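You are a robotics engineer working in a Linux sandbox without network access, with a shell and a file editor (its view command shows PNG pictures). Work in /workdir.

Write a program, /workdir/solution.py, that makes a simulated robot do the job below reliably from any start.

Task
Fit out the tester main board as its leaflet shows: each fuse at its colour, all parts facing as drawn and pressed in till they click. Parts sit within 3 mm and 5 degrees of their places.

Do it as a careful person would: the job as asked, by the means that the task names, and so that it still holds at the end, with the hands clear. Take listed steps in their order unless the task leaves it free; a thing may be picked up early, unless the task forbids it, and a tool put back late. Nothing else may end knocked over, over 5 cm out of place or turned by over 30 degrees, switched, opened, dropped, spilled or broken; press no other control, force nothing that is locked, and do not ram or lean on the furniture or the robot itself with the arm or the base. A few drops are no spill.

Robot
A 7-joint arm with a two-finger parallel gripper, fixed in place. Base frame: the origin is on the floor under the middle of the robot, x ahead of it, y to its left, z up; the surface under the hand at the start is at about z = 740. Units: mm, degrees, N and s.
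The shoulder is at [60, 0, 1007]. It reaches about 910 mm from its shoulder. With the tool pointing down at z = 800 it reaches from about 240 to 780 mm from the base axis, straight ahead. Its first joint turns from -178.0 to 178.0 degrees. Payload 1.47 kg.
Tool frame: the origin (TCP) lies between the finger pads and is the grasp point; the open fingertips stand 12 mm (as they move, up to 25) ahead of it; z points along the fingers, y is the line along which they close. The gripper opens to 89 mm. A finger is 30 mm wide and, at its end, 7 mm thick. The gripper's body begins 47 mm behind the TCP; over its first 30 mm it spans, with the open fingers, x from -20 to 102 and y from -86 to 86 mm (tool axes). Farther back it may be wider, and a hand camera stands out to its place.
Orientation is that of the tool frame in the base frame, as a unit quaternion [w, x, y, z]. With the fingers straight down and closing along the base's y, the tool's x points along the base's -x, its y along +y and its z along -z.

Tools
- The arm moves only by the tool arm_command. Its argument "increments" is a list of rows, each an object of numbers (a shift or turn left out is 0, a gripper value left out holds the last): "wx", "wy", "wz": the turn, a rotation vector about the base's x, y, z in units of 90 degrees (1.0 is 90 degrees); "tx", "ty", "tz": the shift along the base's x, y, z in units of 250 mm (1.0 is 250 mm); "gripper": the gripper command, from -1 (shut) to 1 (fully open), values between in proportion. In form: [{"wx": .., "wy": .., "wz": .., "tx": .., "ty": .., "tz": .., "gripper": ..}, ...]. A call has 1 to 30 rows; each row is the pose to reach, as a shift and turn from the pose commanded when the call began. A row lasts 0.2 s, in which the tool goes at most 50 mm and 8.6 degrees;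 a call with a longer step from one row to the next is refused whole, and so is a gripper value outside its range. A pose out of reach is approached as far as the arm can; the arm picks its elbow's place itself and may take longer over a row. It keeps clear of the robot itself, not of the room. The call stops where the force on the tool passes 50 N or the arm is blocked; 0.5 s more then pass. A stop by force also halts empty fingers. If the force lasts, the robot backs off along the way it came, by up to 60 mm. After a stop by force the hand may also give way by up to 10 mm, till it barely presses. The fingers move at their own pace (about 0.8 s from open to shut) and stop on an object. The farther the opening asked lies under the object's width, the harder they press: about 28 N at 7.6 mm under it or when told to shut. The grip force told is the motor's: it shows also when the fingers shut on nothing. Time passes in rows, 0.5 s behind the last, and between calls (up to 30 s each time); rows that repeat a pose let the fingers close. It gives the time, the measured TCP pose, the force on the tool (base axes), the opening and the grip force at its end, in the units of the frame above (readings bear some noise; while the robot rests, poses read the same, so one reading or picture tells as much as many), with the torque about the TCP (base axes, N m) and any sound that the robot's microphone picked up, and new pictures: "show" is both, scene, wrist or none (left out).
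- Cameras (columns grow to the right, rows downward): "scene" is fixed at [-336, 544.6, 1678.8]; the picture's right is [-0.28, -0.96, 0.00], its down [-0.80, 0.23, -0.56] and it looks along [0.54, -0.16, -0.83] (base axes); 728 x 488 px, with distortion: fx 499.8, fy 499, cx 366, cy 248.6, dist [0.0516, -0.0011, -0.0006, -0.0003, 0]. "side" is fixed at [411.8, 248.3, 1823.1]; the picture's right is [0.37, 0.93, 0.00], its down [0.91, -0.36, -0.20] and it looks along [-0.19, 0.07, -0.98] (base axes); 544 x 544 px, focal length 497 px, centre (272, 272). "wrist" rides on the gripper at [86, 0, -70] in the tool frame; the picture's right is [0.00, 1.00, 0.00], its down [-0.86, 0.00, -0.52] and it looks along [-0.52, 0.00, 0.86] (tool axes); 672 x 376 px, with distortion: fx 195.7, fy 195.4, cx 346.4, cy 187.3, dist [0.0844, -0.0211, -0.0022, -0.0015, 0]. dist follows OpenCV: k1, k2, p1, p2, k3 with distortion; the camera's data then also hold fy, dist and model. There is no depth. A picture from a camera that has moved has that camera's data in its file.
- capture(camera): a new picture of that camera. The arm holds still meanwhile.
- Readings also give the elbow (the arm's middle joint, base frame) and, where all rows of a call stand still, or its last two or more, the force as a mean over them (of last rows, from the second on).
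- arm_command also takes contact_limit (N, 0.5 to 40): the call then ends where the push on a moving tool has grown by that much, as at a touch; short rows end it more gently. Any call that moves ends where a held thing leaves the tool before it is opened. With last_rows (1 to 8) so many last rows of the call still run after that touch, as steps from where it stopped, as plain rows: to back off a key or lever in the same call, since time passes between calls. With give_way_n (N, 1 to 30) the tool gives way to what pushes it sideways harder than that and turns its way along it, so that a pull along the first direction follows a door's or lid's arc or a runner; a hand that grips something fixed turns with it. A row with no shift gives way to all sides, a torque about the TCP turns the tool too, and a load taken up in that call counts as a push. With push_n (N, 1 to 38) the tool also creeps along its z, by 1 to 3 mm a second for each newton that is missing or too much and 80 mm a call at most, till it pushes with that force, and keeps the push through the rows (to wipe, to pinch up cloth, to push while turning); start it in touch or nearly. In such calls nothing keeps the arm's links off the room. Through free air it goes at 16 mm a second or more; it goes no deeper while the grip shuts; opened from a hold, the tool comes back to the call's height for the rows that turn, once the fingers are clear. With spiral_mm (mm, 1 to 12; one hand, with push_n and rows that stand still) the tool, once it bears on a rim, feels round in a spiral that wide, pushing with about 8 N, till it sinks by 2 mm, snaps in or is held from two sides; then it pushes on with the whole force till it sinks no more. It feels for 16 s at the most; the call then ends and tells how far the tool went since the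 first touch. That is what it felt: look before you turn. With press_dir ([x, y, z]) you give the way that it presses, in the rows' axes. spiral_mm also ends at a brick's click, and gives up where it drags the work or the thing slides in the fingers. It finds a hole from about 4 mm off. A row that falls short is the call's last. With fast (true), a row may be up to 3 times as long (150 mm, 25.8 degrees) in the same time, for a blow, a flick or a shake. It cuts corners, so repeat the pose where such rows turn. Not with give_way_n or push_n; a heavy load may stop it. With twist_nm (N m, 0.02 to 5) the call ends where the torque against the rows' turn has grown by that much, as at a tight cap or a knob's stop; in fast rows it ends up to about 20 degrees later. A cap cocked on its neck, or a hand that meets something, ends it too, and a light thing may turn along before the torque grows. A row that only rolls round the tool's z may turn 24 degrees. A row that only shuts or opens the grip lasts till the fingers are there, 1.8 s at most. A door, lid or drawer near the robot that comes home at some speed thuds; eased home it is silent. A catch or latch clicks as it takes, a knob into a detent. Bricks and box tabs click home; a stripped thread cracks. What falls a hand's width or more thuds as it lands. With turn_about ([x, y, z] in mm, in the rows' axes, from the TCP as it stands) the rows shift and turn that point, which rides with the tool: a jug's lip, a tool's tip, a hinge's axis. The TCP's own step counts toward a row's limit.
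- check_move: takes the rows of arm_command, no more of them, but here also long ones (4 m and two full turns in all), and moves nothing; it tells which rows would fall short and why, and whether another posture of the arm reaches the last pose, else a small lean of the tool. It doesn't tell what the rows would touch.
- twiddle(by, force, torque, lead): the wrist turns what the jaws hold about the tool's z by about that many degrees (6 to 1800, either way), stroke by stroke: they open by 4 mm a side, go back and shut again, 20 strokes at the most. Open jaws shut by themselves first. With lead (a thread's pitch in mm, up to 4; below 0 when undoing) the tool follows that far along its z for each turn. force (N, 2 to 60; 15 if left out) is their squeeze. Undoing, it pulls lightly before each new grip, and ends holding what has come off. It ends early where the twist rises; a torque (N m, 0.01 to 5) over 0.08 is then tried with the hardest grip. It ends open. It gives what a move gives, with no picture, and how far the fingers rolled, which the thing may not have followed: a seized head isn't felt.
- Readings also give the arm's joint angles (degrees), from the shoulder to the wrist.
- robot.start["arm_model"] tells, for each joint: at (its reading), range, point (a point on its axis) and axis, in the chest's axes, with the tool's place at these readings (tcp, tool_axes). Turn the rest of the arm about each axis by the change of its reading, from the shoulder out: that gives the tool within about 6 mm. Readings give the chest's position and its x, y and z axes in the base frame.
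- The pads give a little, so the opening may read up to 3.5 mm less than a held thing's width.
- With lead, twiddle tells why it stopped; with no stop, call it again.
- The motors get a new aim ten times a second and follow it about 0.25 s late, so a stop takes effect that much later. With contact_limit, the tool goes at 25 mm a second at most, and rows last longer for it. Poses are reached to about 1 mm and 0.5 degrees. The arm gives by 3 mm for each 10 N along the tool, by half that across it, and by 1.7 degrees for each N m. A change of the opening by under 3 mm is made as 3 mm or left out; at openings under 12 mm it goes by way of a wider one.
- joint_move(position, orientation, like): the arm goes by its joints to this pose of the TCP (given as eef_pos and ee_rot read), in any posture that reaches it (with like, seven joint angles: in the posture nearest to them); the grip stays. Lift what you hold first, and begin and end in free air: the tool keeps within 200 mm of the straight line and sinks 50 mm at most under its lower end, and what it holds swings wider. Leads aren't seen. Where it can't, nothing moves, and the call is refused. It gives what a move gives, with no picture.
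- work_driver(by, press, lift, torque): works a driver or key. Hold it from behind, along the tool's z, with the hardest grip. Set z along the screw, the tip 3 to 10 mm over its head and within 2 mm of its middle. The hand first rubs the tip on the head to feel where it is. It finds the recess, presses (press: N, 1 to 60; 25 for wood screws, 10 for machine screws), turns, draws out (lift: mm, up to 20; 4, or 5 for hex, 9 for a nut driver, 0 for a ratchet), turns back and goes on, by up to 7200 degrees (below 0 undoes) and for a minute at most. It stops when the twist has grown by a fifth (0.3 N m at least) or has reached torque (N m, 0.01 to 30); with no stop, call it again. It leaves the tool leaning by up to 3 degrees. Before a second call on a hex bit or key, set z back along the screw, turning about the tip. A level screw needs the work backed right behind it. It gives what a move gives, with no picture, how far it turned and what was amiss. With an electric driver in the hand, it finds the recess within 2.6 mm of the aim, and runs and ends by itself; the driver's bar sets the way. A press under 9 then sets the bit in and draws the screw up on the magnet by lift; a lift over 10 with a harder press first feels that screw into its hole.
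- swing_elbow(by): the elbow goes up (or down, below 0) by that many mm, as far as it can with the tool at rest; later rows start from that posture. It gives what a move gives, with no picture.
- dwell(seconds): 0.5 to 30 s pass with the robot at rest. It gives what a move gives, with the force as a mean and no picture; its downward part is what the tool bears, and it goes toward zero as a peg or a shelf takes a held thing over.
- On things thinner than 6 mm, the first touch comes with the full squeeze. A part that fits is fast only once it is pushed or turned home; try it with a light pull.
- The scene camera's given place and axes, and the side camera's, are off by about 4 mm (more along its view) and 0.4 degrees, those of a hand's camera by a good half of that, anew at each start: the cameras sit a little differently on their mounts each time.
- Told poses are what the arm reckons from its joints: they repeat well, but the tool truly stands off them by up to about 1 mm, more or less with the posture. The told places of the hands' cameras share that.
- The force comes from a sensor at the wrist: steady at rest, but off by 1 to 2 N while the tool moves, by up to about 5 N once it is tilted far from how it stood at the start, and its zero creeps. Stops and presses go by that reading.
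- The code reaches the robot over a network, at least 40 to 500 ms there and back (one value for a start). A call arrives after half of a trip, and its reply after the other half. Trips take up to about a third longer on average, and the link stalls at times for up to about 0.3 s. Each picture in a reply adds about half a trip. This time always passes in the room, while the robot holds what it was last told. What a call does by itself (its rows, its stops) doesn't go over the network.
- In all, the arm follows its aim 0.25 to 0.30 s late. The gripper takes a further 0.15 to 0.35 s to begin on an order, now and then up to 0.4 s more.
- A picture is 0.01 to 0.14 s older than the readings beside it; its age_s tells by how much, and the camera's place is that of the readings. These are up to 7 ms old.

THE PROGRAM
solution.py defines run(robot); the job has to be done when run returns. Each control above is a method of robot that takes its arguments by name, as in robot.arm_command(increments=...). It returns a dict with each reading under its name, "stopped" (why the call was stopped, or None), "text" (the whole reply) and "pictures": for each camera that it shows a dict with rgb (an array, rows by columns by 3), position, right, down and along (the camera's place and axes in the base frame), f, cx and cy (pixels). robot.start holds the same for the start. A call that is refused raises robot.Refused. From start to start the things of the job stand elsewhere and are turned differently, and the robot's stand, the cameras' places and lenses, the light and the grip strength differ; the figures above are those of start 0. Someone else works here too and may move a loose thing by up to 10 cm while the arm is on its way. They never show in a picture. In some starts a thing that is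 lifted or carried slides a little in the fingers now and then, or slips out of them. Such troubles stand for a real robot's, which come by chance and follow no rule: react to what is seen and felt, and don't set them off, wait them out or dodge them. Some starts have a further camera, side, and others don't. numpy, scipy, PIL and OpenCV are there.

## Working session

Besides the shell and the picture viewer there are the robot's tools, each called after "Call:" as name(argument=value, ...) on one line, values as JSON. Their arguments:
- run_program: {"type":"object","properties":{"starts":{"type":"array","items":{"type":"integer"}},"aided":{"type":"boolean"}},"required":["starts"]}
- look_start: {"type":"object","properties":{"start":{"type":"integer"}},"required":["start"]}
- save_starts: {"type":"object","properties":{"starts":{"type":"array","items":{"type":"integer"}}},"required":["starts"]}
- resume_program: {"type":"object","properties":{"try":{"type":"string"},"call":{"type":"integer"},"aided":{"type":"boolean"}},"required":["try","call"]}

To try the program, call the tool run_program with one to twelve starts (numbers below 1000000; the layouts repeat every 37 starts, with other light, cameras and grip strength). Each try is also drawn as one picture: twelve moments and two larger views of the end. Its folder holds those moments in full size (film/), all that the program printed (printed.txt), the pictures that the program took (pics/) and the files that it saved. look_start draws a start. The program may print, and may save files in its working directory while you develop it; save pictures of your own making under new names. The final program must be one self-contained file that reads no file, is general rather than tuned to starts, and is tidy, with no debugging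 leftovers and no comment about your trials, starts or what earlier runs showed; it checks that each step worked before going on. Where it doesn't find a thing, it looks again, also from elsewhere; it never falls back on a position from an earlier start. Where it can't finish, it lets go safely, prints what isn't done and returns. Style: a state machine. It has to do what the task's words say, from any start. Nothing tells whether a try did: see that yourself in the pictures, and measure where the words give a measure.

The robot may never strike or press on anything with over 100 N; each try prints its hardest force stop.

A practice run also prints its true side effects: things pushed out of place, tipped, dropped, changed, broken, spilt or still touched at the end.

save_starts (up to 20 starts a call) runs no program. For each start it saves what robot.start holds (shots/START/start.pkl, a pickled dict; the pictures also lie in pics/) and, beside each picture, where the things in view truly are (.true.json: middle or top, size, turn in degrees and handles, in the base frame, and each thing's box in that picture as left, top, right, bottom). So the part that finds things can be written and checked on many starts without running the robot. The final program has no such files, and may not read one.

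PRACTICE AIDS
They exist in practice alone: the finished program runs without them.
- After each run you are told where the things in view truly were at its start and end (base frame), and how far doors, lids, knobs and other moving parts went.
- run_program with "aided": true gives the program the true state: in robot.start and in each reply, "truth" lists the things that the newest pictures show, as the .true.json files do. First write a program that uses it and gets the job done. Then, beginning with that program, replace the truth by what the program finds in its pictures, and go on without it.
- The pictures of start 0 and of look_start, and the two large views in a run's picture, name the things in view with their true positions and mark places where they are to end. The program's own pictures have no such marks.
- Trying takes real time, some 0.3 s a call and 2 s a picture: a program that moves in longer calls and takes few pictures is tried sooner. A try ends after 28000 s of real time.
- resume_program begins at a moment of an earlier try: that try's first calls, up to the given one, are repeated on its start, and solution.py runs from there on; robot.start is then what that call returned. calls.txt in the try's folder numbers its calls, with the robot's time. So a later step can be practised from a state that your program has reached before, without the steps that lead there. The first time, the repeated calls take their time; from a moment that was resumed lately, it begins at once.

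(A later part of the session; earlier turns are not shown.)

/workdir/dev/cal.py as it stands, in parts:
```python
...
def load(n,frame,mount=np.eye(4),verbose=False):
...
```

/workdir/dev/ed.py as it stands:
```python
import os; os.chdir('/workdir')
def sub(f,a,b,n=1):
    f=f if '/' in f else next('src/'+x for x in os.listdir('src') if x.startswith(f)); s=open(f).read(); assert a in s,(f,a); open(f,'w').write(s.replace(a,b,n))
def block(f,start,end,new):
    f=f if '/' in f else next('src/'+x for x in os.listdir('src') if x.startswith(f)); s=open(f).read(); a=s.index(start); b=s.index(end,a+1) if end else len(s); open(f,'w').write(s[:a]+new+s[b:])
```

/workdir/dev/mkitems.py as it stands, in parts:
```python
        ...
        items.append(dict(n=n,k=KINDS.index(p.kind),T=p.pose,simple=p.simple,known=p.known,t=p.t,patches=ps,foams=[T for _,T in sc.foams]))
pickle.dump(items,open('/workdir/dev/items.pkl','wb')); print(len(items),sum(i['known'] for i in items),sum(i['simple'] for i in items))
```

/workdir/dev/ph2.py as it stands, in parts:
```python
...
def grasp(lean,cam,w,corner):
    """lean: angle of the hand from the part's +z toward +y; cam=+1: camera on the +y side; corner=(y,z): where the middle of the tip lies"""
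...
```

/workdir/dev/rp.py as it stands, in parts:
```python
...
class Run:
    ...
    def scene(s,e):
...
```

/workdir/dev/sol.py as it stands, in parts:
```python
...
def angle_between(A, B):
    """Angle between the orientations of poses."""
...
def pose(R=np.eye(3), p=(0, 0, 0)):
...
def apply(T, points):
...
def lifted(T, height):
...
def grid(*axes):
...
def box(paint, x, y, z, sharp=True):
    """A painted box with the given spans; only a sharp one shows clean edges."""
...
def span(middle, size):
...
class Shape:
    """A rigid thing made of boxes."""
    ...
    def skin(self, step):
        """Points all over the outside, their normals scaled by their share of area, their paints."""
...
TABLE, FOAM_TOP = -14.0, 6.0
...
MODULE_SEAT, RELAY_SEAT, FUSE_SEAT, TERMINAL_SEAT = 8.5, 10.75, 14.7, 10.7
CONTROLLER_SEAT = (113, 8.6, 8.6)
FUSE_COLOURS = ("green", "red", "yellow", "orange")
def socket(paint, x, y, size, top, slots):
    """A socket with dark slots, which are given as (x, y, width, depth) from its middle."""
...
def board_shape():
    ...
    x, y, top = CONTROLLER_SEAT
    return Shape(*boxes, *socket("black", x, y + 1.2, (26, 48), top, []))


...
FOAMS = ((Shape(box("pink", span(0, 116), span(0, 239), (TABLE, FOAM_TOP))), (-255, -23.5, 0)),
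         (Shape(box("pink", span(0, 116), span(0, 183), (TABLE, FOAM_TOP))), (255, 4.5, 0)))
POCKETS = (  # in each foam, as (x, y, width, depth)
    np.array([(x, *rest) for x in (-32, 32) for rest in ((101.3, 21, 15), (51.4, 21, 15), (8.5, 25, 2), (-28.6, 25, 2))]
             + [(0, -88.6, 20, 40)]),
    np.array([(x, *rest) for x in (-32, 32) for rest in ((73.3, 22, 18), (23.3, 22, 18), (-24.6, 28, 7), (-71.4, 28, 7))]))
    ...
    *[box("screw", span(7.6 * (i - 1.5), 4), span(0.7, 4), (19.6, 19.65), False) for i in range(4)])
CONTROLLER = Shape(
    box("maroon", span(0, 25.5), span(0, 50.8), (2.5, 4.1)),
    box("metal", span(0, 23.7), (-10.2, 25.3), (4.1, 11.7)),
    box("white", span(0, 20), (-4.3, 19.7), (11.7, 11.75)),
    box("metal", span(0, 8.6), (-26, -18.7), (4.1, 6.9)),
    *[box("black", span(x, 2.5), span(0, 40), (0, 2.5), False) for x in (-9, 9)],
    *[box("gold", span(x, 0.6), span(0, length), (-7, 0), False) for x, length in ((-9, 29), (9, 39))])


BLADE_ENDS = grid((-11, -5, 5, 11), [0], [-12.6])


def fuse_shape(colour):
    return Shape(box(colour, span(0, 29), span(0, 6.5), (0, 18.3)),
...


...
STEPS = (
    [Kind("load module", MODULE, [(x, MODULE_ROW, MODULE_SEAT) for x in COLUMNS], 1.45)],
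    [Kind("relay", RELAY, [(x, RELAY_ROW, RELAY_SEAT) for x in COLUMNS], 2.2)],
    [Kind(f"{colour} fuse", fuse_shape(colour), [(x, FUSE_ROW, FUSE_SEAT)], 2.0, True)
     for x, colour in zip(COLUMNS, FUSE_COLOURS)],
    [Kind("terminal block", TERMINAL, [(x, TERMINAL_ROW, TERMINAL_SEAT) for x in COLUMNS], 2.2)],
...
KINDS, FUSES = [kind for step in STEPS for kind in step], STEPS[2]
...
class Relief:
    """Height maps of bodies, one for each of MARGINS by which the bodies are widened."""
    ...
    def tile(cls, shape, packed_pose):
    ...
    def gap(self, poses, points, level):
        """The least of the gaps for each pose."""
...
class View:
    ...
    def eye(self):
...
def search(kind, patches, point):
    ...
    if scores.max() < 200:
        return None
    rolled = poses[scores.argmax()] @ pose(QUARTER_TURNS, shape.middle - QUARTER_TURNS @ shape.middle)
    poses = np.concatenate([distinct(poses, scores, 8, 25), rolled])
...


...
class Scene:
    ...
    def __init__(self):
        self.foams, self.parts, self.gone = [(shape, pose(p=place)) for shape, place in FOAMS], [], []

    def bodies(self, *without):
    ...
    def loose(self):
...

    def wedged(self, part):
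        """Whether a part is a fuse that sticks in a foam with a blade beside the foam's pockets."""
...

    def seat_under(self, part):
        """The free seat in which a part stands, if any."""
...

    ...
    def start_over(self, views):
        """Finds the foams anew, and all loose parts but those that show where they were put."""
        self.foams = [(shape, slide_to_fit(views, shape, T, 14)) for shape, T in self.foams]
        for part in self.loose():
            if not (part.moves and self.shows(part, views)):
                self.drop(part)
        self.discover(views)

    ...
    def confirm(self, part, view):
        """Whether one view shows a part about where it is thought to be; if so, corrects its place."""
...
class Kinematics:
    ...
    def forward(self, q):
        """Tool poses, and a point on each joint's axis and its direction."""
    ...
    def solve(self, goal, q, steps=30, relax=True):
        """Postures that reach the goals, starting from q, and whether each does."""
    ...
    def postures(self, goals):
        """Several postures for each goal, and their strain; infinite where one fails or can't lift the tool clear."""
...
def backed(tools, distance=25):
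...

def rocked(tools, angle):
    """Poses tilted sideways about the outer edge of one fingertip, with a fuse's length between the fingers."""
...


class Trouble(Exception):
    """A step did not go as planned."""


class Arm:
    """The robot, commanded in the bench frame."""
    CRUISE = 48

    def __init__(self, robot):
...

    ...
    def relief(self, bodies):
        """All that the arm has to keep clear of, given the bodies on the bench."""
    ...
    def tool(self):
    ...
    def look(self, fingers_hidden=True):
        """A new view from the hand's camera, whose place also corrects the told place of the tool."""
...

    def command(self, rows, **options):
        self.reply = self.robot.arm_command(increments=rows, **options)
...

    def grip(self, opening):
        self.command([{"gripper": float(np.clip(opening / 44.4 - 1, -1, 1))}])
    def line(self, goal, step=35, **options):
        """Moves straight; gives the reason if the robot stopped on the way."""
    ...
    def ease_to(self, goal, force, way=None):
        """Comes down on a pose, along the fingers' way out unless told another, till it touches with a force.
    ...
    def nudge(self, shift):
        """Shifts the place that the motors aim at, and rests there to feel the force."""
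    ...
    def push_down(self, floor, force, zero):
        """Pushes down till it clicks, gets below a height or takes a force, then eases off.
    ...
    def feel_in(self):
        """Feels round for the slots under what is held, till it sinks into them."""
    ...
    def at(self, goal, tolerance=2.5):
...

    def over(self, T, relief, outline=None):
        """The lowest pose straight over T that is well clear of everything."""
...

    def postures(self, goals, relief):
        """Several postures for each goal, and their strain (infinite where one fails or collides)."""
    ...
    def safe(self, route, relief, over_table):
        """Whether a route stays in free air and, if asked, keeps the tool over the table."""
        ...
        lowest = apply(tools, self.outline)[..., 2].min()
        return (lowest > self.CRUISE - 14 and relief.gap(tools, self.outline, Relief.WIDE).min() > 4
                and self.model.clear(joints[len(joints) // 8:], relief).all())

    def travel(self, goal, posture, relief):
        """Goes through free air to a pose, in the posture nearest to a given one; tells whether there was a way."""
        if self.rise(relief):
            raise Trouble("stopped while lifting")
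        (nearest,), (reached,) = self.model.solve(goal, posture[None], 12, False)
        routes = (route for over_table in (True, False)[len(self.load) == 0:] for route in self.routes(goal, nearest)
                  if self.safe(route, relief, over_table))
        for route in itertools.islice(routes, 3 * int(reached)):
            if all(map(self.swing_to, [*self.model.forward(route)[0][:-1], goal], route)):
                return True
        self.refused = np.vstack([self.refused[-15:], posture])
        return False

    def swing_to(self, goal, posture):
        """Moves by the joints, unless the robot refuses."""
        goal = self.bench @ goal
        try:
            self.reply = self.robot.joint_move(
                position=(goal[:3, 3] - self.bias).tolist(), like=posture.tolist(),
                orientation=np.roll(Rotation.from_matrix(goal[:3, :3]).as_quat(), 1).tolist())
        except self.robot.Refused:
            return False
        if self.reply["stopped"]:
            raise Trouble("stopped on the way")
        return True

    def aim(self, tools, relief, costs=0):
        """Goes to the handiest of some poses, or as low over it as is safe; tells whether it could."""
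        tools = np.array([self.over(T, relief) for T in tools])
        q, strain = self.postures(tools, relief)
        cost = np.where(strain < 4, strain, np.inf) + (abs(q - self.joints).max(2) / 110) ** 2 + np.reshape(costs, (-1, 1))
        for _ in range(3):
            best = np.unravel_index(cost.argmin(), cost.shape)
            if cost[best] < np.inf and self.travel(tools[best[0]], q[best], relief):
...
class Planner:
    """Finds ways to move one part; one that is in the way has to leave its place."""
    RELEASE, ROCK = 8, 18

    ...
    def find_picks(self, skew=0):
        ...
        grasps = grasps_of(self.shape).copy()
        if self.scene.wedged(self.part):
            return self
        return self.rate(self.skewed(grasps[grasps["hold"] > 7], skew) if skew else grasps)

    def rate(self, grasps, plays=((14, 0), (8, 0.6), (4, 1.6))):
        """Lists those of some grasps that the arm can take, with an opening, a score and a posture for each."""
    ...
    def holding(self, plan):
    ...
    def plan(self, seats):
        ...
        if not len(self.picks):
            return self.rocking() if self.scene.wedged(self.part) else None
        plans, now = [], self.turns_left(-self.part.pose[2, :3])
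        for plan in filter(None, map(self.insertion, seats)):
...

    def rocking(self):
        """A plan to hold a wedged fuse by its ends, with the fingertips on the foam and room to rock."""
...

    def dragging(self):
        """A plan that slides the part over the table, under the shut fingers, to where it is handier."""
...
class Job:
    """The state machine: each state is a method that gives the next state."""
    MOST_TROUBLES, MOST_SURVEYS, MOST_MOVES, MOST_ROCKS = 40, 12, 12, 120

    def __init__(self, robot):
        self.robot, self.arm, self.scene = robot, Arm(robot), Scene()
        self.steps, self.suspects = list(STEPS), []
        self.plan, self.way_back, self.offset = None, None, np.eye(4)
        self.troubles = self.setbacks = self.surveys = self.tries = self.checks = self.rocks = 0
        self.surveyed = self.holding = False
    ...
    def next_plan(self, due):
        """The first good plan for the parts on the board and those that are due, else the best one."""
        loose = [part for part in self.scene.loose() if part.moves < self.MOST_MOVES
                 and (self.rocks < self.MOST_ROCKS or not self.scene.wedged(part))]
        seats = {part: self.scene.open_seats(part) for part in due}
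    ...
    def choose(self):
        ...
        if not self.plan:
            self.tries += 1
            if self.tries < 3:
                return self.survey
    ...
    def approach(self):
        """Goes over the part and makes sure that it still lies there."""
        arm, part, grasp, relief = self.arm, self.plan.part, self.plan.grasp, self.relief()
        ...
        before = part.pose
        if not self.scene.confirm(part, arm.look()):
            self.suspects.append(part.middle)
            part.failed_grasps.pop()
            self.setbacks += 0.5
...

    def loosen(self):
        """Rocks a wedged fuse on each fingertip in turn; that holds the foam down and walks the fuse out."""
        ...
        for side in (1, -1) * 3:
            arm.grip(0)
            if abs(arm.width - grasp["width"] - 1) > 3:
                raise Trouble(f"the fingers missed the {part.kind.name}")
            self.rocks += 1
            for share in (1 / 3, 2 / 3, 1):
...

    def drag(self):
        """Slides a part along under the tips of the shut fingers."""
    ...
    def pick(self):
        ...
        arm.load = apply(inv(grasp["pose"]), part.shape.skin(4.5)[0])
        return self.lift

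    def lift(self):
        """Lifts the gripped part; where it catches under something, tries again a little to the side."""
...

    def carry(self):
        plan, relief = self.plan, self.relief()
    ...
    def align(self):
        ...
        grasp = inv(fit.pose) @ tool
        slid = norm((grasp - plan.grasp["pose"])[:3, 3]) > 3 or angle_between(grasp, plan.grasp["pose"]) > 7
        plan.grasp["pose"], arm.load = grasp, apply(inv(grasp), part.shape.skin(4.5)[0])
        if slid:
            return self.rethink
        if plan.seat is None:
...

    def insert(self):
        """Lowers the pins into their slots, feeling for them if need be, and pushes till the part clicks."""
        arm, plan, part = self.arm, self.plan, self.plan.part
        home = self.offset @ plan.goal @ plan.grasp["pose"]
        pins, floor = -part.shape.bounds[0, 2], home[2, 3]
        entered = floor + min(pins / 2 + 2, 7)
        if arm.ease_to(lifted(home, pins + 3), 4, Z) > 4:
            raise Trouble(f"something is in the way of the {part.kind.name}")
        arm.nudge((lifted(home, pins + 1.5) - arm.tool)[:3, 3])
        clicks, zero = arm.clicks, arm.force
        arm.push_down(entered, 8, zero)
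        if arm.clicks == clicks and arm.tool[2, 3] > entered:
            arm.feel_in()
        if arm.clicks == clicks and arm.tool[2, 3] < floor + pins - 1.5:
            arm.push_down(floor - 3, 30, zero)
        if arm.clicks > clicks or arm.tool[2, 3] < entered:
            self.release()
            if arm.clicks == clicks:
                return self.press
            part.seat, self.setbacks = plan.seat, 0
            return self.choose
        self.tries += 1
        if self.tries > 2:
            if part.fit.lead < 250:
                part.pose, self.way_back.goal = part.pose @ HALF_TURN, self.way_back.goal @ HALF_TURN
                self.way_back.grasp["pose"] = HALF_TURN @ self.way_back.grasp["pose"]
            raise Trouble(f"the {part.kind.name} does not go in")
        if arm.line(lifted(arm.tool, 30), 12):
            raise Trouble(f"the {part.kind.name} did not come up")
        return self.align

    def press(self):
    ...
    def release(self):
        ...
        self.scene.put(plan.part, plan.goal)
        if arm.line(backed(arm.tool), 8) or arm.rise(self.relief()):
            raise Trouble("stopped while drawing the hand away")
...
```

```bash
cd /workdir; sed -n 100,158p runs/028_start51/log.txt | cut -c1-170; grep -h -B3 -A5 "fuse.*" runs/028_start41/log.txt | grep -B4 -A8 "push False 30 from \[-0.1,1" | cut -c1-170;  grep -h -B4 -A6 "push False 30 from \[-1.5,-3.5" runs/028_start*/log.txt | cut -c1-170;  grep -h -B3 -A5 "SPIRAL False  from \[-0,-1.4,11" runs/028_start*/log.txt | cut -c1-170
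```

```text
[1087s] PLAN yellow fuse [-175,62,-11] up[0.0,1.0,0.1] x h6 +4 -26>-26 s-6.8 park[-353,64]up[0,1,0] cpu2 q 4.12 l 3108
  confirm 70 True [0.6,0.3,-0.6] q [4.1,4.1] a 696
  inhand 71 [-0.4,-0.1,-0.3,0,0,-0] c 1.65 e 0.75 a 580 w 29.10 [3.4,3.4,3.6]
[1118s] PLAN yellow fuse [-355,60,-11] up[0.0,1.0,0.1] x h11 +14 -3>-3 s-2.3 park[-365,134]up[0,1,0] cpu1
  confirm 72 True [0.4,1.2,0.2] q [4.2,4.2] a 816
  inhand 73 [-0.1,-0.2,-0.1,0,0,0] c 1.25 e 0.66 a 745 w 29.10 [3.1,3.1,3.2]
[1143s] PLAN yellow fuse [-365,130,-11] up[0.0,1.0,0.1] x h9 +14 4>4 s-4.1 park[-359,97]up[0,1,0] cpu1
  confirm 74 True [0.7,-0.1,0.8] q [4,4] a 821
  inhand 75 [-0.4,0.7,-0.3,0,0,0] c 2.02 e 0.66 a 792 w 29.10 [4.1,4.1,4.1]
[1169s] PLAN yellow fuse [-355,95,-11] up[0.0,1.0,0.1] x h9 +14 4>4 s-5.4 park[-359,97]up[0,1,0] cpu1
  confirm 76 True [0,-0.5,-0.8] q [3.9,3.9] a 821
  inhand 77 [0.1,-0.2,0.1,0,0,0] c 2.04 e 0.71 a 792 w 29.10 [4.3,4.3,4.3]
[1193s] PLAN yellow fuse [-355,95,-11] up[0.0,1.0,0.1] x h9 +14 4>4 s-6.8 park[-359,97]up[0,1,0] cpu2
  confirm 78 True [0.5,-0.4,-0.8] q [3.9,3.9] a 821
  inhand 79 [0.1,-0.2,0.1,0,0,0] c 2.06 e 0.73 a 791 w 29.10 [4.3,4.3,4.3]
[1219s] PLAN yellow fuse [-355,95,-11] up[0.0,1.0,0.1] x h8 +14 57>-30 s-8.5 IN 4 cpu2
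  confirm 80 True [-1,0.6,0.1] q [4.1,4.1] a 818
  inhand 81 [0.6,0.4,0.5,0,-0,-0] c 2.30 e 0.59 a 809 w 29.10 [4.4,4.4,4,4.4]
[1258s] PLAN yellow fuse [-355,25,-11] up[0.0,1.0,0.1] x h8 +14 57>-30 s-6.0 IN 4 cpu2
  confirm 82 True [-0.7,0.9,1.1] q [4.2,4.2] a 819
  inhand 83 [-0.2,0.2,-0.2,0,0,-0] c 2.10 e 0.74 a 808 w 29.10 [4.5,4.5,4.5]
[1285s] PLAN yellow fuse [-355,-115,-11] up[0.0,1.0,0.1] x h7 +14 49>-37 s-6.3 IN 4 cpu2
  confirm 84 True [-0.3,-0.4,-0.2] q [4.3,4.3] a 815
  TROUBLE stopped on the way [-114,6.2,65] w 29.10 the force on the tool passed its limit at 50 N (the readings are from after the stop); the [62,5,-24,148,-78,46,55]
  ease left 5.61 [-0.3,0.1,5.6] F [1.4,-1.4,0.5] stopped in row 5: the force on the tool chang
  EXAMINE [-355,-115,-10.5] [85, 86, 87] cpu3 dropped []
    [0.4,-0.2,0.7,0.8,-0.8,-0.2] yellow fuse [-355,-116,-9.9] [-0,1,0] q 4.42 l 3697
  EXAMINE [4,-20,14.7] [88, 89, 90] cpu0 dropped []
[1340s] PLAN yellow fuse [-355,-116,-10] up[-0.0,1.0,0.0] x h7 +14 50>-37 s-6.3 IN 4 cpu2
  confirm 91 True [-0.5,0.3,0.4] q [4.3,4.3] a 815
  swing True [24,-21,-37,164,-135,5,-61] [23,-21,-35,164,-135,4,-60] ['heard: pop']
  inhand 92 [0.2,0.4,0.2,0,-0,-0] c 1.46 e 0.59 a 816 w 29.10 [3.3,3.3,3.9]
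  push False 8 from [-0.7,0.1,13.5] to [-0.7,1.3,12.7,-0.2,0.1,0.2] 4s Fmax [-1.2,-1.7,11] 
  SPIRAL False  from [-0.7,1.3,12.7] to [1.1,-1.3,-0.8,2.3,0.4,-0.6] 6s Fmax   it sank and bears again, or is h
  push False 30 from [1.1,-1.3,-0.8] to [1.4,1.7,-2.8,2.3,0.4,-0.6] 11s Fmax [-0.5,-2.1,26.2] 
  PRESS False 32 from [0.2,0.1,8.5] to [-0.4,0.2,-5.6,0,0,0] 9s Fmax [-0.3,0.1,0.1] 
  swing True [-5,-1,-0,142,-8,47,-29] [12,-1,-17,142,-8,47,-29] []
  EXAMINE [4,-20,19.1] [93, 94, 95] cpu1 dropped [('yellow fuse', [8.0, -21.0, 23.0], np.float64(-1.1))]
    new yellow fuse [4.4,-5.2,4] [-0,0.1,1] q 2.55 l 1152
[1428s] PLAN yellow fuse [4,-5,4] up[-0.0,0.1,1.0] x h7 +14 -4>0 s0.9 IN 4 cpu0
  confirm 96 False [0,0,0] q [-0.1,-0.1] a 9
  EXAMINE [4.4,-5.2,4] [97, 98, 99] cpu1 dropped [('yellow fuse', [4.0, -5.0, 4.0], np.float64(2.0))]
SURVEY 19 parts 17 cpu6 missing [] mount [0.2,-0.5,-2.6,0,0.1,0.1]
[1507s] PLAN yellow fuse [4,-5,4] up[-0.0,-0.0,1.0] x h7 +14 0>0 s0.9 IN 4 cpu0
  confirm 119 False [0,0,0] q [0.3,0.3] a 84
  EXAMINE [4.1,-4.5,4.4] [120, 121, 122] cpu2 dropped [('yellow fuse', [4.0, -5.0, 4.0], np.float64(2.1))]
[1528s] PLAN None cpu0
  swing True [-4,0,0,141,0,39,-94] [12,0,-16,141,0,39,-94] []
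SURVEY 19 parts 17 cpu11 missing [] mount [0.2,-0.5,-2.6,0,0.1,0.1]
[1594s] PLAN yellow fuse [4,-6,4] up[-0.0,-0.1,1.0] x h7 +14 -3>0 s0.9 IN 4 cpu0
  confirm 142 False [0,0,0] q [0.1,0.1] a 10
  EXAMINE [4.1,-5.6,4.3] [143, 144, 145] cpu2 dropped [('yellow fuse', [4.0, -5.0, 4.0], np.float64(2.2))]
    new yellow fuse [4.4,-5.1,4.1] [-0,-0,1] q 2.19 l 548
[1621s] PLAN yellow fuse [4,-5,4] up[-0.0,-0.0,1.0] x h7 +14 -6>-8 s0.9 IN 4 cpu0
  confirm 146 False [0,0,0] q [-0,0.3] a 11
  EXAMINE [4.4,-5.1,4.1] [147, 148, 149] cpu2 dropped [('yellow fuse', [4.0, -5.0, 4.0], np.float64(2.1))]
    new yellow fuse [4.5,-4,4.1] [-0,-0.1,1] q 2.09 l 516
[1639s] PLAN yellow fuse [5,-4,4] up[-0.0,-0.1,1.0] x h7 +14 -2>-8 s0.8 IN 4 cpu1
  confirm 150 False [0,0,0] q [-0.2,-0] a 0
  confirm 72 True [0.1,-0.5,0.2] q [3.6,3.3] a 266
  inhand 73 [-4.4,0.6,-0.1,0,35,0] c 2.44 e 0.26 a 782 w 29.10 [2.2,2.1,3.6]
  replan orange fuse [-287,-57,2] up[0.0,0.4,0.9] x h9 +14 -41>-20 s1.6 IN 60
  inhand 74 [-0.4,-0,-0.4,0,-0,-0] c 1.59 e 0.21 a 786 w 29.10 [2.5,2.6,2.7,2.4]
  push False 30 from [-0.1,1,5.3] to [0,0.4,-3.1,-0.2,0.4,-0.2] 6s Fmax [-0.2,-0,0.4] 
  PRESS False 32 from [-0.8,0.1,7.9] to [0,0.5,-4.8,0,0,0] 8s Fmax [-0,0,0] 
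  EXAMINE [60,-20,19.1] [75, 76, 77] cpu1 dropped [('orange fuse', [59.0, -25.0, 24.0], np.float64(-0.2))]
    new orange fuse [62,-41,8.4] [0,0.9,0.5] q 3.83 l 2715
[1045s] PLAN orange fuse [62,-41,8] up[0.0,0.9,0.5] x h10 +14 -23>4 s2.0 park[77,-126]up[0,1,0] cpu1
  confirm 78 True [0,-0.5,1.4] q [4.2,4.2] a 656
  inhand 79 [0.5,0.2,0.4,0,0,0] c 0.59 e 0.63 a 795 w 29.10 [2.3,2.3,2.3]
[1072s] PLAN green fuse [-223,-52,10] up[0.0,0.0,1.0] x h12 +14 0>0 s3.7 IN -108 cpu3 q 3.54 l 1641
  confirm 80 True [0.3,-0.1,0.3] q [4.1,4.2] a 528
  slide [-2,0]
  inhand 78 [0.3,-0.1,0.3,0,0,0] c 2.10 e 0.60 a 823 w 29.30 [4.2,4.2,4.4]
  push False 8 from [0.3,0.3,13.9] to [-0.6,-0.1,12.5,-0.1,-0.2,-0.1] 7s Fmax [0.9,-3,9.8] 
  SPIRAL False  from [-0.6,-0.1,12.5] to [-1.5,-3.5,-1.1,1.3,0.2,0.9] 9s Fmax   it sank and bears again, or is h
  push False 30 from [-1.5,-3.5,-1.1] to [-1.3,-3.5,-3.5,1.5,0.1,0.9] 14s Fmax [0.9,-4,20.7] 
  PRESS False 32 from [0.2,-0.1,8.6] to [-0.1,0,-5.3,0,0,0] 10s Fmax [0.3,-0.1,0] 
  EXAMINE [4,-20,19.1] [79, 80, 81] cpu1 dropped [('yellow fuse', [5.0, -24.0, 25.0], np.float64(0.2))]
    new yellow fuse [3.2,-41,8.5] [0,0.9,0.5] q 3.89 l 2798
[1419s] PLAN yellow fuse [3,-41,8] up[0.0,0.9,0.5] x h10 +14 -24>4 s1.4 park[-67,-126]up[0,1,0] cpu1
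  confirm 82 True [-0.1,-0.4,0.9] q [4.3,4.3] a 656
  inhand 83 [0.1,-0,0,0,0,0] c 1.90 e 0.65 a 794 w 29.30 [4,4,4]
  swing False [64,5,-3,141,-103,9,-65] [105,39,-4,91,-33,87,144] []
  inhand 79 [0.4,0.7,0.3,0,0,0] c 1.10 e 0.65 a 819 w 29.20 [3,3,3.2,2.3]
  push False 8 from [0.3,-0.7,13.9] to [-0,-1.4,11.2,-0,0.3,-0.1] 7s Fmax [0.8,-3.5,8.4] 
  SPIRAL False  from [-0,-1.4,11.2] to [-0.2,-1.3,2.6,2.2,0.3,-0] 18s Fmax  
  push True 30 from [-0.2,-1.3,2.6] to [0.4,-1.8,-1.5,2.2,0.3,0.1] 7s Fmax [-2.3,-1.8,13.7] 
[1358s] PLAN orange fuse [-355,-125,-11] up[0.0,-1.0,0.1] x h9 +14 -3>-3 s-2.6 park[-159,-123]up[0,-1,0] cpu0
  confirm 80 True [0.9,0.1,-0] q [4,4] a 819
  inhand 81 [-0.2,0.2,-0.1,0,0,0] c 1.08 e 0.65 a 757 w 29.20 [2.9,2.9,2.9,2.9]
[1392s] PLAN orange fuse [-155,-125,-11] up[0.0,-1.0,0.1] x h9 +14 4>4 s-4.0 park[-157,-121]up[0,-1,0] cpu0
```

```bash
cd /workdir; grep -h -c "push True" runs/02[78]_*/log.txt | paste -sd+ | bc; grep -H -A2 "push False 30" runs/02[4-8]_*/log.txt | cut -c6-170; echo; grep -H -A2 "push False 8" runs/02[78]_*/log.txt | cut -c6-150 | grep -v "^--" | grep -E "push False 8|SPIRAL" | sed 's/.log.txt//' | head -60
```

```text
028_start37/log.txt:  push False 30 from [-0.1,-1,4.4] to [0.1,0.2,1.5,1.4,-0.2,-0.3] 20s Fmax [0.5,-4.6,32] 
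028_start37/log.txt-  PRESS True 32 from [0.2,0.3,7.4] to [-0.2,-1.6,0.5,0,0,0] 12s Fmax [0.3,-5.1,15.7] 
028_start37/log.txt-  seat True controller [-0.5,0.2,0.3,0.2,0.3,-0.3] q 3.37 rev 0.54 up 0.84 0.47

028_start39/log.txt:  push False 30 from [3.2,-2.7,3.3] to [5.4,-0.9,-4.6,2.6,1,-1.5] 15s Fmax [1,-0.9,28.9] 
028_start39/log.txt-  PRESS True 32 from [-0.8,-0.2,8.1] to [-4.7,2.9,1.7,0,0,0] 11s Fmax [-3.2,0,10.5] 
028_start39/log.txt-[505s] PLAN relay [-90,-135,-3] up[0.0,1.0,-0.0] x h18 +14 -30>60 s-1.2 park[-20,-130]up[0,0,1] cpu1 q 4.41 l 455

028_start41/log.txt:  push False 30 from [-0.1,1,5.3] to [0,0.4,-3.1,-0.2,0.4,-0.2] 6s Fmax [-0.2,-0,0.4] 
028_start41/log.txt-  PRESS False 32 from [-0.8,0.1,7.9] to [0,0.5,-4.8,0,0,0] 8s Fmax [-0,0,0] 
028_start41/log.txt-  EXAMINE [60,-20,19.1] [75, 76, 77] cpu1 dropped [('orange fuse', [59.0, -25.0, 24.0], np.float64(-0.2))]

028_start42/log.txt:  push False 30 from [-1.5,-3.5,-1.1] to [-1.3,-3.5,-3.5,1.5,0.1,0.9] 14s Fmax [0.9,-4,20.7] 
028_start42/log.txt-  PRESS False 32 from [0.2,-0.1,8.6] to [-0.1,0,-5.3,0,0,0] 10s Fmax [0.3,-0.1,0] 
028_start42/log.txt-  EXAMINE [4,-20,19.1] [79, 80, 81] cpu1 dropped [('yellow fuse', [5.0, -24.0, 25.0], np.float64(0.2))]

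028_start42/log.txt:  push False 30 from [0.1,-0.3,4.2] to [0.6,-0.2,0.5,0.3,0.1,-0.2] 25s Fmax [-0.3,-4.5,33] 
028_start42/log.txt-  PRESS False 32 from [0.1,0,8] to [-0.2,-0.3,5.9,0,0,0] 23s Fmax [-0.1,-4.4,33] 
028_start42/log.txt-  EXAMINE [113,8.3,11] [112, 113, 114] cpu2 dropped []

028_start43/log.txt:  push False 30 from [0.2,0.7,3.8] to [0.5,3.2,-5.2,0.2,0.3,1.8] 20s Fmax [0.8,-0.8,27.7] 
028_start43/log.txt-  PRESS True 32 from [0.1,0.2,7.9] to [-0.6,-3.2,0.5,0,0,0] 16s Fmax [1.5,-6.3,23.4] 
028_start43/log.txt-[1072s] PLAN relay [-153,36,7] up[-0.0,0.8,-0.6] x h18 +14 -26>7 s3.0 park[166,-136]up[0,1,0] cpu1 q 4.21 l 354

028_start51/log.txt:  push False 30 from [1.1,-1.3,-0.8] to [1.4,1.7,-2.8,2.3,0.4,-0.6] 11s Fmax [-0.5,-2.1,26.2] 
028_start51/log.txt-  PRESS False 32 from [0.2,0.1,8.5] to [-0.4,0.2,-5.6,0,0,0] 9s Fmax [-0.3,0.1,0.1] 
028_start51/log.txt-  swing True [-5,-1,-0,142,-8,47,-29] [12,-1,-17,142,-8,47,-29] []

028_start37:  push False 8 from [-0.6,0,9.3] to [-0.1,-0.5,6.8,0.4,0.5,0.1] 9s Fmax [1.2,-3.3,9.9] 
028_start37-  SPIRAL False  from [-0.1,-0.5,6.8] to [-0.6,-0.4,2.7,0.2,-0.1,-0.5] 18s Fmax  
028_start37:  push False 8 from [-0.1,-0.6,10] to [0.1,-0.7,6.5,-0.4,0.2,0.1] 9s Fmax [0.7,-2.7,9.1] 
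028_start37-  SPIRAL False  from [0.1,-0.7,6.5] to [0.6,-1.6,4,0.5,0.5,0.9] 18s Fmax  
028_start37:  push False 8 from [-0.5,0.2,8.3] to [0.1,0.7,5.6,-0.2,0.2,-0.3] 9s Fmax [0.6,-4.3,13.2] 
028_start37-  SPIRAL False  from [0.1,0.7,5.6] to [-0.1,-1,4.4,1.2,-0.3,-0.4] 9s Fmax   it sank and bears again, or is h
028_start39:  push False 8 from [0.1,0.7,8] to [-0,0.1,6.7,-0.1,0.1,-0.1] 12s Fmax [0.7,-2.8,6.2] 
028_start39-  SPIRAL False  from [-0,0.1,6.7] to [-0.2,-0.3,5,0.4,0.2,-2.6] 17s Fmax  
028_start39:  push False 8 from [0.5,0,8.5] to [0.3,-0.1,6.4,-0.1,-0.1,-0.3] 7s Fmax [0.1,-2.6,9.6] 
028_start39-  SPIRAL True  from [0.3,-0.1,6.4] to [-0.2,0.3,1.8,-0.4,0.3,-1.1] 17s Fmax  
028_start39:  push False 8 from [0.1,-0.4,8.4] to [-0.4,-1,5.8,0.1,-0.1,0.1] 8s Fmax [0.1,-4.7,9.5] 
028_start39-  SPIRAL False  from [-0.4,-1,5.8] to [-0.2,-3.4,2.6,2.9,-0.2,-0.7] 8s Fmax   it sank and bears again, or is h
028_start39:  push False 8 from [0.5,-0.4,10.1] to [0.1,0.4,6.8,0.1,0.2,-0.2] 6s Fmax [1.1,-1.5,8.1] 
028_start39-  SPIRAL False  from [0.1,0.4,6.8] to [3.2,-2.7,3.3,3.1,0.8,-0.6] 17s Fmax  
028_start39:  push False 8 from [0.2,0.1,9.9] to [-0,-0.2,6.4,0.2,-0.1,0.1] 8s Fmax [0.1,-2.4,9.5] 
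028_start39-  SPIRAL False  from [-0,-0.2,6.4] to [-1,-0.1,3.2,0.1,-0.8,0.1] 18s Fmax  
028_start39:  push False 8 from [0,0.6,9.6] to [0,0.2,6.3,0.2,0.3,-0.4] 8s Fmax [0.6,-2.7,10.5] 
028_start39-  SPIRAL False  from [0,0.2,6.3] to [-0.5,1.1,3.6,-0.6,-0.2,0.4] 18s Fmax  
028_start41:  push False 8 from [-0.2,0.4,8.3] to [-0.3,0.6,5.9,-0.1,-0,0.3] 8s Fmax [0.8,-2.6,9.9] 
028_start41-  SPIRAL False  from [-0.3,0.6,5.9] to [-0.5,-0.3,3.7,1.3,0.6,0.4] 12s Fmax   it sank and bears again, or is h
028_start41:  push False 8 from [-0.7,-0.2,8.7] to [-0.6,-0.6,6.1,0.1,0.4,0.2] 7s Fmax [0.1,-3.8,9.8] 
028_start41-  SPIRAL False  from [-0.6,-0.6,6.1] to [-0.1,-2.7,3.4,2.9,0.6,-0.6] 8s Fmax   it sank and bears again, or is h
028_start41:  push False 8 from [-0.1,0.1,9.7] to [-0.4,-0,6.1,0.1,0,-0.1] 7s Fmax [0.5,-2,8.2] 
028_start41-  SPIRAL False  from [-0.4,-0,6.1] to [0.2,-0.3,4.1,0.6,0.5,1.5] 17s Fmax  
028_start41:  push False 8 from [-0.3,0.1,13.9] to [-0.3,-0.2,11.8,-0,-0,-0.2] 6s Fmax [1.3,-3.5,8.1] 
028_start41-  SPIRAL False  from [-0.3,-0.2,11.8] to [-0.1,-1.7,5,1.9,-0.1,0.2] 3s Fmax   it sank and bears again, or is h
028_start42:  push False 8 from [-0.3,-0.1,7.9] to [0.2,-0.5,7,-0.1,-0.2,0.2] 8s Fmax [1.2,-2.9,10.6] 
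028_start42-  SPIRAL False  from [0.2,-0.5,7] to [-0.3,0.8,2.7,0.8,-0.5,-1.6] 18s Fmax  
028_start42:  push False 8 from [-0.4,0.3,8.5] to [-0.1,-0.4,7.5,0.1,-0,-0] 7s Fmax [0.9,-3.1,9.2] 
028_start42-  SPIRAL False  from [-0.1,-0.4,7.5] to [1.6,-0.5,7.2,1.3,0.6,-1.2] 8s Fmax   it sank and bears again, or is h
028_start42:  push False 8 from [-0.3,0.6,9.7] to [-0.4,-0.2,6.2,-0,-0,-0.1] 9s Fmax [0.5,-2.6,9.1] 
028_start42-  SPIRAL False  from [-0.4,-0.2,6.2] to [-0.6,-1.8,4,2.6,-0.2,-0.4] 8s Fmax   it sank and bears again, or is h
028_start42:  push False 8 from [-0.6,0.2,8.1] to [-0.5,0.2,5.5,-0.1,0.1,-0] 7s Fmax [0.1,-2.2,7] 
028_start42-  SPIRAL False  from [-0.5,0.2,5.5] to [-0.9,-0.7,0.9,0.6,-0.4,0.3] 18s Fmax  
028_start42:  push False 8 from [0.3,-0.1,10.1] to [-0.7,0.1,6.2,-0.4,-0,-0] 8s Fmax [1,-2.2,8.6] 
028_start42-  SPIRAL False  from [-0.7,0.1,6.2] to [0,-2.3,3.1,2.5,0.1,0.6] 18s Fmax  
028_start42:  push False 8 from [-0.3,1.2,10.3] to [-0.1,0.2,6.6,0.2,0.2,0.1] 8s Fmax [0.7,-3,8.5] 
028_start42-  SPIRAL False  from [-0.1,0.2,6.6] to [-0.5,0.1,3.8,0.2,-0.4,0.2] 18s Fmax  
028_start42:  push False 8 from [0.5,0,10] to [-0.4,-0.3,6.1,-0.2,-0,0] 9s Fmax [-0.3,-1.6,8.8] 
028_start42-  SPIRAL False  from [-0.4,-0.3,6.1] to [-1.4,-1.7,4.2,1.3,-1.3,0.8] 18s Fmax  
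028_start42:  push False 8 from [0.3,0.3,13.9] to [-0.6,-0.1,12.5,-0.1,-0.2,-0.1] 7s Fmax [0.9,-3,9.8] 
028_start42-  SPIRAL False  from [-0.6,-0.1,12.5] to [-1.5,-3.5,-1.1,1.3,0.2,0.9] 9s Fmax   it sank and bears again, or is h
028_start42:  push False 8 from [-0.3,0.7,8.8] to [-0.3,0.9,6,-0.1,0.1,-0.3] 9s Fmax [0.1,-2.1,10.2] 
028_start42-  SPIRAL False  from [-0.3,0.9,6] to [-0.3,-0.4,3.2,0.1,0.4,-0.5] 18s Fmax  
028_start43:  push False 8 from [-0.4,0.1,8.4] to [-0.4,0.2,7.2,0.2,0.2,-0.1] 6s Fmax [0.7,-1.5,8] 
028_start43-  SPIRAL False  from [-0.4,0.2,7.2] to [-0,-2.7,2.8,0.7,-0,0.9] 17s Fmax  
028_start43:  push False 8 from [0.1,0.1,8.6] to [0.1,0.3,6.1,-0.2,0,-0.2] 7s Fmax [0.4,-2.4,9.7] 
028_start43-  SPIRAL False  from [0.1,0.3,6.1] to [0.4,0.1,3.9,0.2,-0.1,0.1] 18s Fmax  
028_start43:  push False 8 from [-0.1,0.6,9.5] to [0.2,0.2,6.5,-0,0.5,0.1] 7s Fmax [1.3,-2,9.6] 
028_start43-  SPIRAL False  from [0.2,0.2,6.5] to [0.2,0.7,3.8,-0.2,0.2,1.5] 17s Fmax  
028_start43:  push False 8 from [0.7,0,10] to [-0.1,0,6.3,-0.3,-0.1,-0.2] 8s Fmax [1.2,-1.8,8.9] 
028_start43-  SPIRAL False  from [-0.1,0,6.3] to [0.8,-0.9,3.7,1.1,0.4,-0.2] 18s Fmax  
028_start43:  push False 8 from [0.2,-0.4,10.4] to [-0,-0,6.6,0.1,-0.1,-0.2] 6s Fmax [0.8,-2.8,8.1] 
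028_start43-  SPIRAL False  from [-0,-0,6.6] to [-0.3,1.1,2.8,-0.8,-0.3,2.5] 17s Fmax  
028_start43:  push False 8 from [-0.2,-0.7,9.8] to [-0.2,0.1,6.1,-0.2,0.3,0] 7s Fmax [0.1,-2.1,10] 
028_start43-  SPIRAL False  from [-0.2,0.1,6.1] to [-0.7,0.6,3.3,-0.8,-0.2,-0.3] 17s Fmax  
028_start43:  push False 8 from [-0.4,0.2,14.5] to [0.4,-0.6,11.5,-0,0,0.1] 6s Fmax [0.2,-3.3,8.2] 
028_start43-  SPIRAL False  from [0.4,-0.6,11.5] to [-0.4,-0.9,0.5,1,0.1,0.3] 18s Fmax  
028_start43:  push False 8 from [-0.1,0.3,9.3] to [-0.2,0.2,6.7,0.4,0.1,-0.2] 7s Fmax [2.1,-3.7,11.2] 
028_start43-  SPIRAL False  from [-0.2,0.2,6.7] to [0.4,-1.5,2.1,2.4,0.4,0.2] 8s Fmax   it sank and bears again, or is hbash: bc: command not found
```

```bash
cd /workdir; cp -r src /tmp/src_ctx8
cat > /tmp/e1.py <<'E'
import sys; sys.path.insert(0,'/workdir/dev')
from ed import *
# controller
sub('22','CONTROLLER_SEAT = (113, 8.6, 8.6)','CONTROLLER_SEAT = (113, 10, 8.6)')
sub('22','*socket("black", x, y + 1.2, (26, 48), top, [])','*socket("black", x, y, (26, 48), top, [])')
block('22','CONTROLLER = Shape(','def fuse_shape','''CONTROLLER = Shape(
    box("maroon", span(0, 26), span(0, 54), (2.5, 4.1)),
    box("metal", span(0, 23.7), (-11.9, 24), (4.1, 11.5)),
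    box("white", span(0, 20), (-5.9, 18.2), (11.5, 11.55)),
    box("metal", span(0, 8.4), (-27.4, -20.4), (4.1, 6.8)),
    *[box("black", span(x, 4.6), span(0, 46), (0, 2.5), False) for x in (-9, 9)],
    *[box("gold", span(x, 0.6), span(0, length), (-7, 0), False) for x, length in ((-9, 29), (9, 39))])
BLADE_ENDS = grid((-11, -5, 5, 11), [0], [-12.6])


''')
# arm
block('40','def rocked(','class Trouble','')
sub('40','    CRUISE = 48\n','    HOVER, CRUISE = 48, 95\n')
block('40','    def command(self','    def grip(','''    def note(self, reply):
        """Takes in a reply of the robot; gives the reason if it stopped."""
        self.reply = reply
        heard = [line for line in reply["text"].splitlines() if line.startswith("heard")]
        self.clicks += any("snap" in line or "click" in line for line in heard)
        if len(self.load) and self.width < 4:
            self.load = self.load[:0]
            raise Trouble("the part slipped out of the fingers")
        return reply["stopped"]

    def command(self, rows, **options):
        return self.note(self.robot.arm_command(increments=rows, **options))

    def wait(self, seconds):
        self.note(self.robot.dwell(seconds=seconds))

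''')
block('40','    def over(self','    def postures(self, goals, relief)','''    def over(self, T, relief):
        """The lowest pose straight over T that is well clear of everything."""
        lowest = apply(T, self.outline)[:, 2].min()
        return lifted(T, max(0, self.HOVER - lowest, 12 - relief.gap(T, self.outline, Relief.WIDE)))

    def aloft(self, T, posture):
        """The pose over T that is as near to cruising height as the arm gets from a posture, and its posture."""
        tools = lifted(T, np.linspace(max(0, self.CRUISE - apply(T, self.outline)[:, 2].min()), 0, 5))
        q, reached = self.model.solve(tools, np.tile(posture, (5, 1)), 10, False)
        best = np.r_[reached[:-1], True].argmax()
        return tools[best], q[best]

    def rise(self, relief):
        """Lifts the hand straight up; tells whether it is then clear of everything."""
        clear = self.over(self.tool, relief)
        top = self.aloft(clear, self.joints)[0]
        if not self.at(top, 4):
            self.line(top, 20)
        return self.tool[2, 3] > clear[2, 3] - 6

''')
sub('40','lowest > self.CRUISE - 14','lowest > self.HOVER - 14')
block('40','    def travel(self','    def aim(self','''    def travel(self, goal, posture, relief):
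        """Goes through free air to a pose, in the posture nearest to a given one; tells whether there was a way.

        Moves by the joints may sag, so they begin and end high up.
        """
        if not self.rise(relief):
            raise Trouble("stopped while lifting")
        (nearest,), (reached,) = self.model.solve(goal, posture[None], 12, False)
        top, nearest = self.aloft(goal, nearest)
        routes = (route for over_table in (True, False)[len(self.load) == 0:] for route in self.routes(top, nearest)
                  if self.safe(route, relief, over_table))
        for route in itertools.islice(routes, 3 * int(reached)):
            if all(map(self.swing_to, [*self.model.forward(route)[0][:-1], top], route)):
                if not self.at(goal, 4) and self.line(goal, 20):
                    raise Trouble("stopped on the way down")
                return True
        self.refused = np.vstack([self.refused[-15:], posture])
        return False

    def swing_to(self, goal, posture):
        """Moves by the joints, unless the robot refuses."""
        goal = self.bench @ goal
        try:
            reply = self.robot.joint_move(
                position=(goal[:3, 3] - self.bias).tolist(), like=posture.tolist(),
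                orientation=np.roll(Rotation.from_matrix(goal[:3, :3]).as_quat(), 1).tolist())
        except self.robot.Refused:
            return False
        if self.note(reply):
            raise Trouble("stopped on the way")
        return True

''')
# planner
sub('50','RELEASE, ROCK = 8, 18','RELEASE = 8')
sub('50','''        if self.scene.wedged(self.part):
            return self
        return self.rate(''','''        if self.scene.wedge(self.part) is not None:
            upright = (self.part.pose @ grasps["pose"])[:, 2, 2] < -0.95
            return self.rate(grasps[upright & (grasps["span"] > 20)])
        return self.rate(''')
sub('50','            return self.rocking() if self.scene.wedged(self.part) else None\n','            return None\n')
block('50','    def rocking(self','    def dragging(','')
# scene
sub('34','''        self.foams, self.parts, self.gone = [(shape, pose(p=place)) for shape, place in FOAMS], [], []
''','''        self.foams, self.foam_homes = [(shape, pose(p=place)) for shape, place in FOAMS], None
        self.parts, self.gone = [], []
''')
block('34','    def wedged(','    def seat_under','''    def wedge(self, part):
        """For a fuse with a blade stuck in a foam beside its pockets, the move that takes that foam home."""
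        for (shape, T), home, pockets in zip(self.foams, self.foam_homes, POCKETS):
            ends = apply(inv(T) @ part.pose, BLADE_ENDS)
            in_foam = ((ends > shape.bounds[0]) & (ends < shape.bounds[1] + Z)).all(1)
            in_pocket = (abs(ends[:, None, :2] - pockets[:, :2]) < pockets[:, 2:] / 2 + 2.5).all(2).any(1)
            if part.kind in FUSES and part.pose[2, 2] > 0.85 and (in_foam & ~in_pocket).sum() > 1:
                return home @ inv(T)

''')
sub('34','''for shape, T in self.foams]
        for part in self.loose():
            if not (part.moves''','''for shape, T in self.foams]
        self.foam_homes = self.foam_homes or [T for _, T in self.foams]
        for part in self.loose():
            if not (part.moves''')
# job
sub('60','MOST_TROUBLES, MOST_SURVEYS, MOST_MOVES, MOST_ROCKS = 40, 12, 12, 120','MOST_TROUBLES, MOST_SURVEYS, MOST_MOVES = 40, 12, 12')
sub('60','self.steps, self.suspects = list(STEPS), []','self.steps, self.suspects, self.hidden = list(STEPS), [], []')
sub('60','self.tries = self.checks = self.rocks = 0','self.tries = self.checks = 0')
sub('60','''part.moves < self.MOST_MOVES
                 and (self.rocks < self.MOST_ROCKS or not self.scene.wedged(part))]''','part.moves < self.MOST_MOVES]')
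sub('60','''        """Goes over the part and makes sure that it still lies there."""''','''        """Goes over the part and makes sure that it still lies there, unless it has proved hidden from there."""''')
sub('60','''        if not self.scene.confirm(part, arm.look()):
            self.suspects.append(part.middle)
''','''        if not self.scene.confirm(part, arm.look()) and all(norm(part.middle - place) > 4 for place in self.hidden):
            self.suspects.append(part.middle)
            self.hidden.append(part.middle)
''')
block('60','    def loosen(self','    def drag(self','')
block('60','''        return self.lift

    def lift''','    def carry(self','''        return self.lift if self.scene.wedge(part) is None else self.hang

    def hang(self):
        """Lets a foam hang on the fuse that is wedged in it, till it has slid off the blades."""
        arm, plan = self.arm, self.plan
        start = self.scene.wedge(plan.part) @ arm.tool
        self.suspects.append((start @ inv(plan.grasp["pose"]))[:3, 3])
        for pauses in (0, 1, 2, 4, 4, 6, 6, 8, 8, 10, 10, 10):
            arm.line(lifted(start, 16), 4, contact_limit=7)
            for _ in range(pauses):
                arm.wait(30)
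            arm.line(start, 2, contact_limit=3)
            if apply(arm.tool @ inv(plan.grasp["pose"]), BLADE_ENDS)[:, 2].min() > FOAM_TOP - 1.5:
                return self.lift
        self.plan = self.way_back
        raise Trouble(f"the {plan.part.kind.name} sticks in its foam")

    def lift(self):
        """Lifts the gripped part; where it catches under something, tries again a little to the side."""
        arm, planner = self.arm, Planner(self.arm, self.scene, self.plan.part)
        start, height = arm.tool, 1.5
        for shift in [planner.slide_out(), *planner.sidesteps()]:
            if shift.any():
                arm.line(pose(p=(*shift, height)) @ start, 4, contact_limit=6)
            if not arm.line(backed(arm.tool), 6, contact_limit=7):
                return self.carry if abs(arm.width - self.plan.grasp["width"] + 0.3) <= 2 else self.put_aside
            height = max(height, (arm.tool - start)[2, 3] - 2.5)
        return self.pull

    def pull(self):
        """Draws out a part that is jammed on the board with a steady pull, to which it yields slowly."""
        arm, part = self.arm, self.plan.part
        start = part.pose @ self.plan.grasp["pose"]
        for step in range(130 * on_board(part)):
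            felt, risen = arm.force - self.idle_force, (arm.tool - start)[2, 3]
            if risen > 14 and felt[2] > -5:
                return self.put_aside
            if risen < step / 15 - 2:
                break
            if felt[2] < -25:
                arm.wait(8)
            else:
                arm.nudge(np.r_[np.clip(felt[:2] / 6, -1, 1), 2.2])
        self.plan = self.way_back
        raise Trouble(f"the {part.kind.name} did not come up")

    def put_aside(self):
        """Plans to set down a part that may sit askew in the fingers."""
        self.plan.grasp["width"] = np.nan
        self.plan = Planner(self.arm, self.scene, self.plan.part, True).holding(self.plan).shifting() or self.way_back
        return self.carry

''')
sub('60','''        arm.grip(0)
        if arm.width < 4:
            raise Trouble(f"the fingers missed the {part.kind.name}")
        grasp["pose"]''','''        self.idle_force = arm.force
        arm.grip(0)
        if arm.width < 4:
            raise Trouble(f"the fingers missed the {part.kind.name}")
        grasp["pose"]''')
sub('60','self.plan, self.way_back, self.offset = None, None, np.eye(4)','self.plan, self.way_back, self.offset, self.idle_force = None, None, np.eye(4), np.zeros(3)')
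sub('60','''        slid = norm((grasp - plan.grasp["pose"])[:3, 3]) > 3 or angle_between(grasp, plan.grasp["pose"]) > 7
        plan.grasp["pose"], arm.load = grasp, apply(inv(grasp), part.shape.skin(4.5)[0])
        if slid:
''','''        slid, turned = norm((grasp - plan.grasp["pose"])[:3, 3]), angle_between(grasp, plan.grasp["pose"])
        plan.grasp["pose"], arm.load = grasp, apply(inv(grasp), part.shape.skin(4.5)[0])
        if 15 < turned < 165:
            return self.put_aside
        if slid > 3 or turned > 7:
''')
block('60','    def insert(self','        self.tries += 1\n        if self.tries > 2','''    def insert(self):
        """Lowers the pins into their slots, feeling for them if need be, and pushes till the part clicks.

        A fuse would turn in the fingers if it were rubbed over its holder, so it is dabbed on instead.
        """
        arm, plan, part = self.arm, self.plan, self.plan.part
        home, fuse = self.offset @ plan.goal @ plan.grasp["pose"], part.kind in FUSES
        pins, floor = -part.shape.bounds[0, 2], home[2, 3]
        entered = floor + (pins - 2.5 if fuse else pins / 2 + 2)
        if arm.ease_to(lifted(home, pins + 3), 4, Z) > 4:
            raise Trouble(f"something is in the way of the {part.kind.name}")
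        clicks = arm.clicks
        for shift in (0, 1.2, -1.2, 2.4, -2.4) if fuse else (0,):
            if shift:
                arm.nudge(2.5 * Z)
            arm.nudge((pose(p=(0, shift, pins + 1.5)) @ home - arm.tool)[:3, 3])
            zero = arm.force
            arm.push_down(entered, 6 if fuse else 13, zero)
            if arm.clicks > clicks or arm.tool[2, 3] < entered:
                break
        if not fuse and arm.clicks == clicks and arm.tool[2, 3] > entered:
            arm.feel_in()
        if arm.clicks == clicks and arm.tool[2, 3] < max(entered, floor + 5.5):
            arm.push_down(floor - 3, 30, zero)
        if arm.clicks > clicks or floor - (2 if fuse else 20) < arm.tool[2, 3] < entered:
            self.release()
            if arm.clicks == clicks:
                return self.press
            part.seat, self.setbacks = plan.seat, 0
            return self.choose
''')
sub('60','if arm.line(backed(arm.tool), 8) or arm.rise(self.relief()):','if arm.line(backed(arm.tool), 8) or not arm.rise(self.relief()):')
E
python3 /tmp/e1.py && grep -n "wedged\|rock\|outline=" src/*.py; grep -n "\.over(" src/*.py
```

```text
src/60_job.py:235:        """Lets a foam hang on the fuse that is wedged in it, till it has slid off the blades."""
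src/40_arm.py:236:        clear = self.over(self.tool, relief)
src/40_arm.py:307:        tools = np.array([self.over(T, relief) for T in tools])
src/60_job.py:189:        if not arm.travel(arm.over(backed(part.pose @ grasp["pose"]), relief), self.plan.pick_posture, relief):
src/60_job.py:286:        if self.arm.travel(self.arm.over(backed(plan.goal @ plan.grasp["pose"]), relief), plan.place_posture, relief):
```

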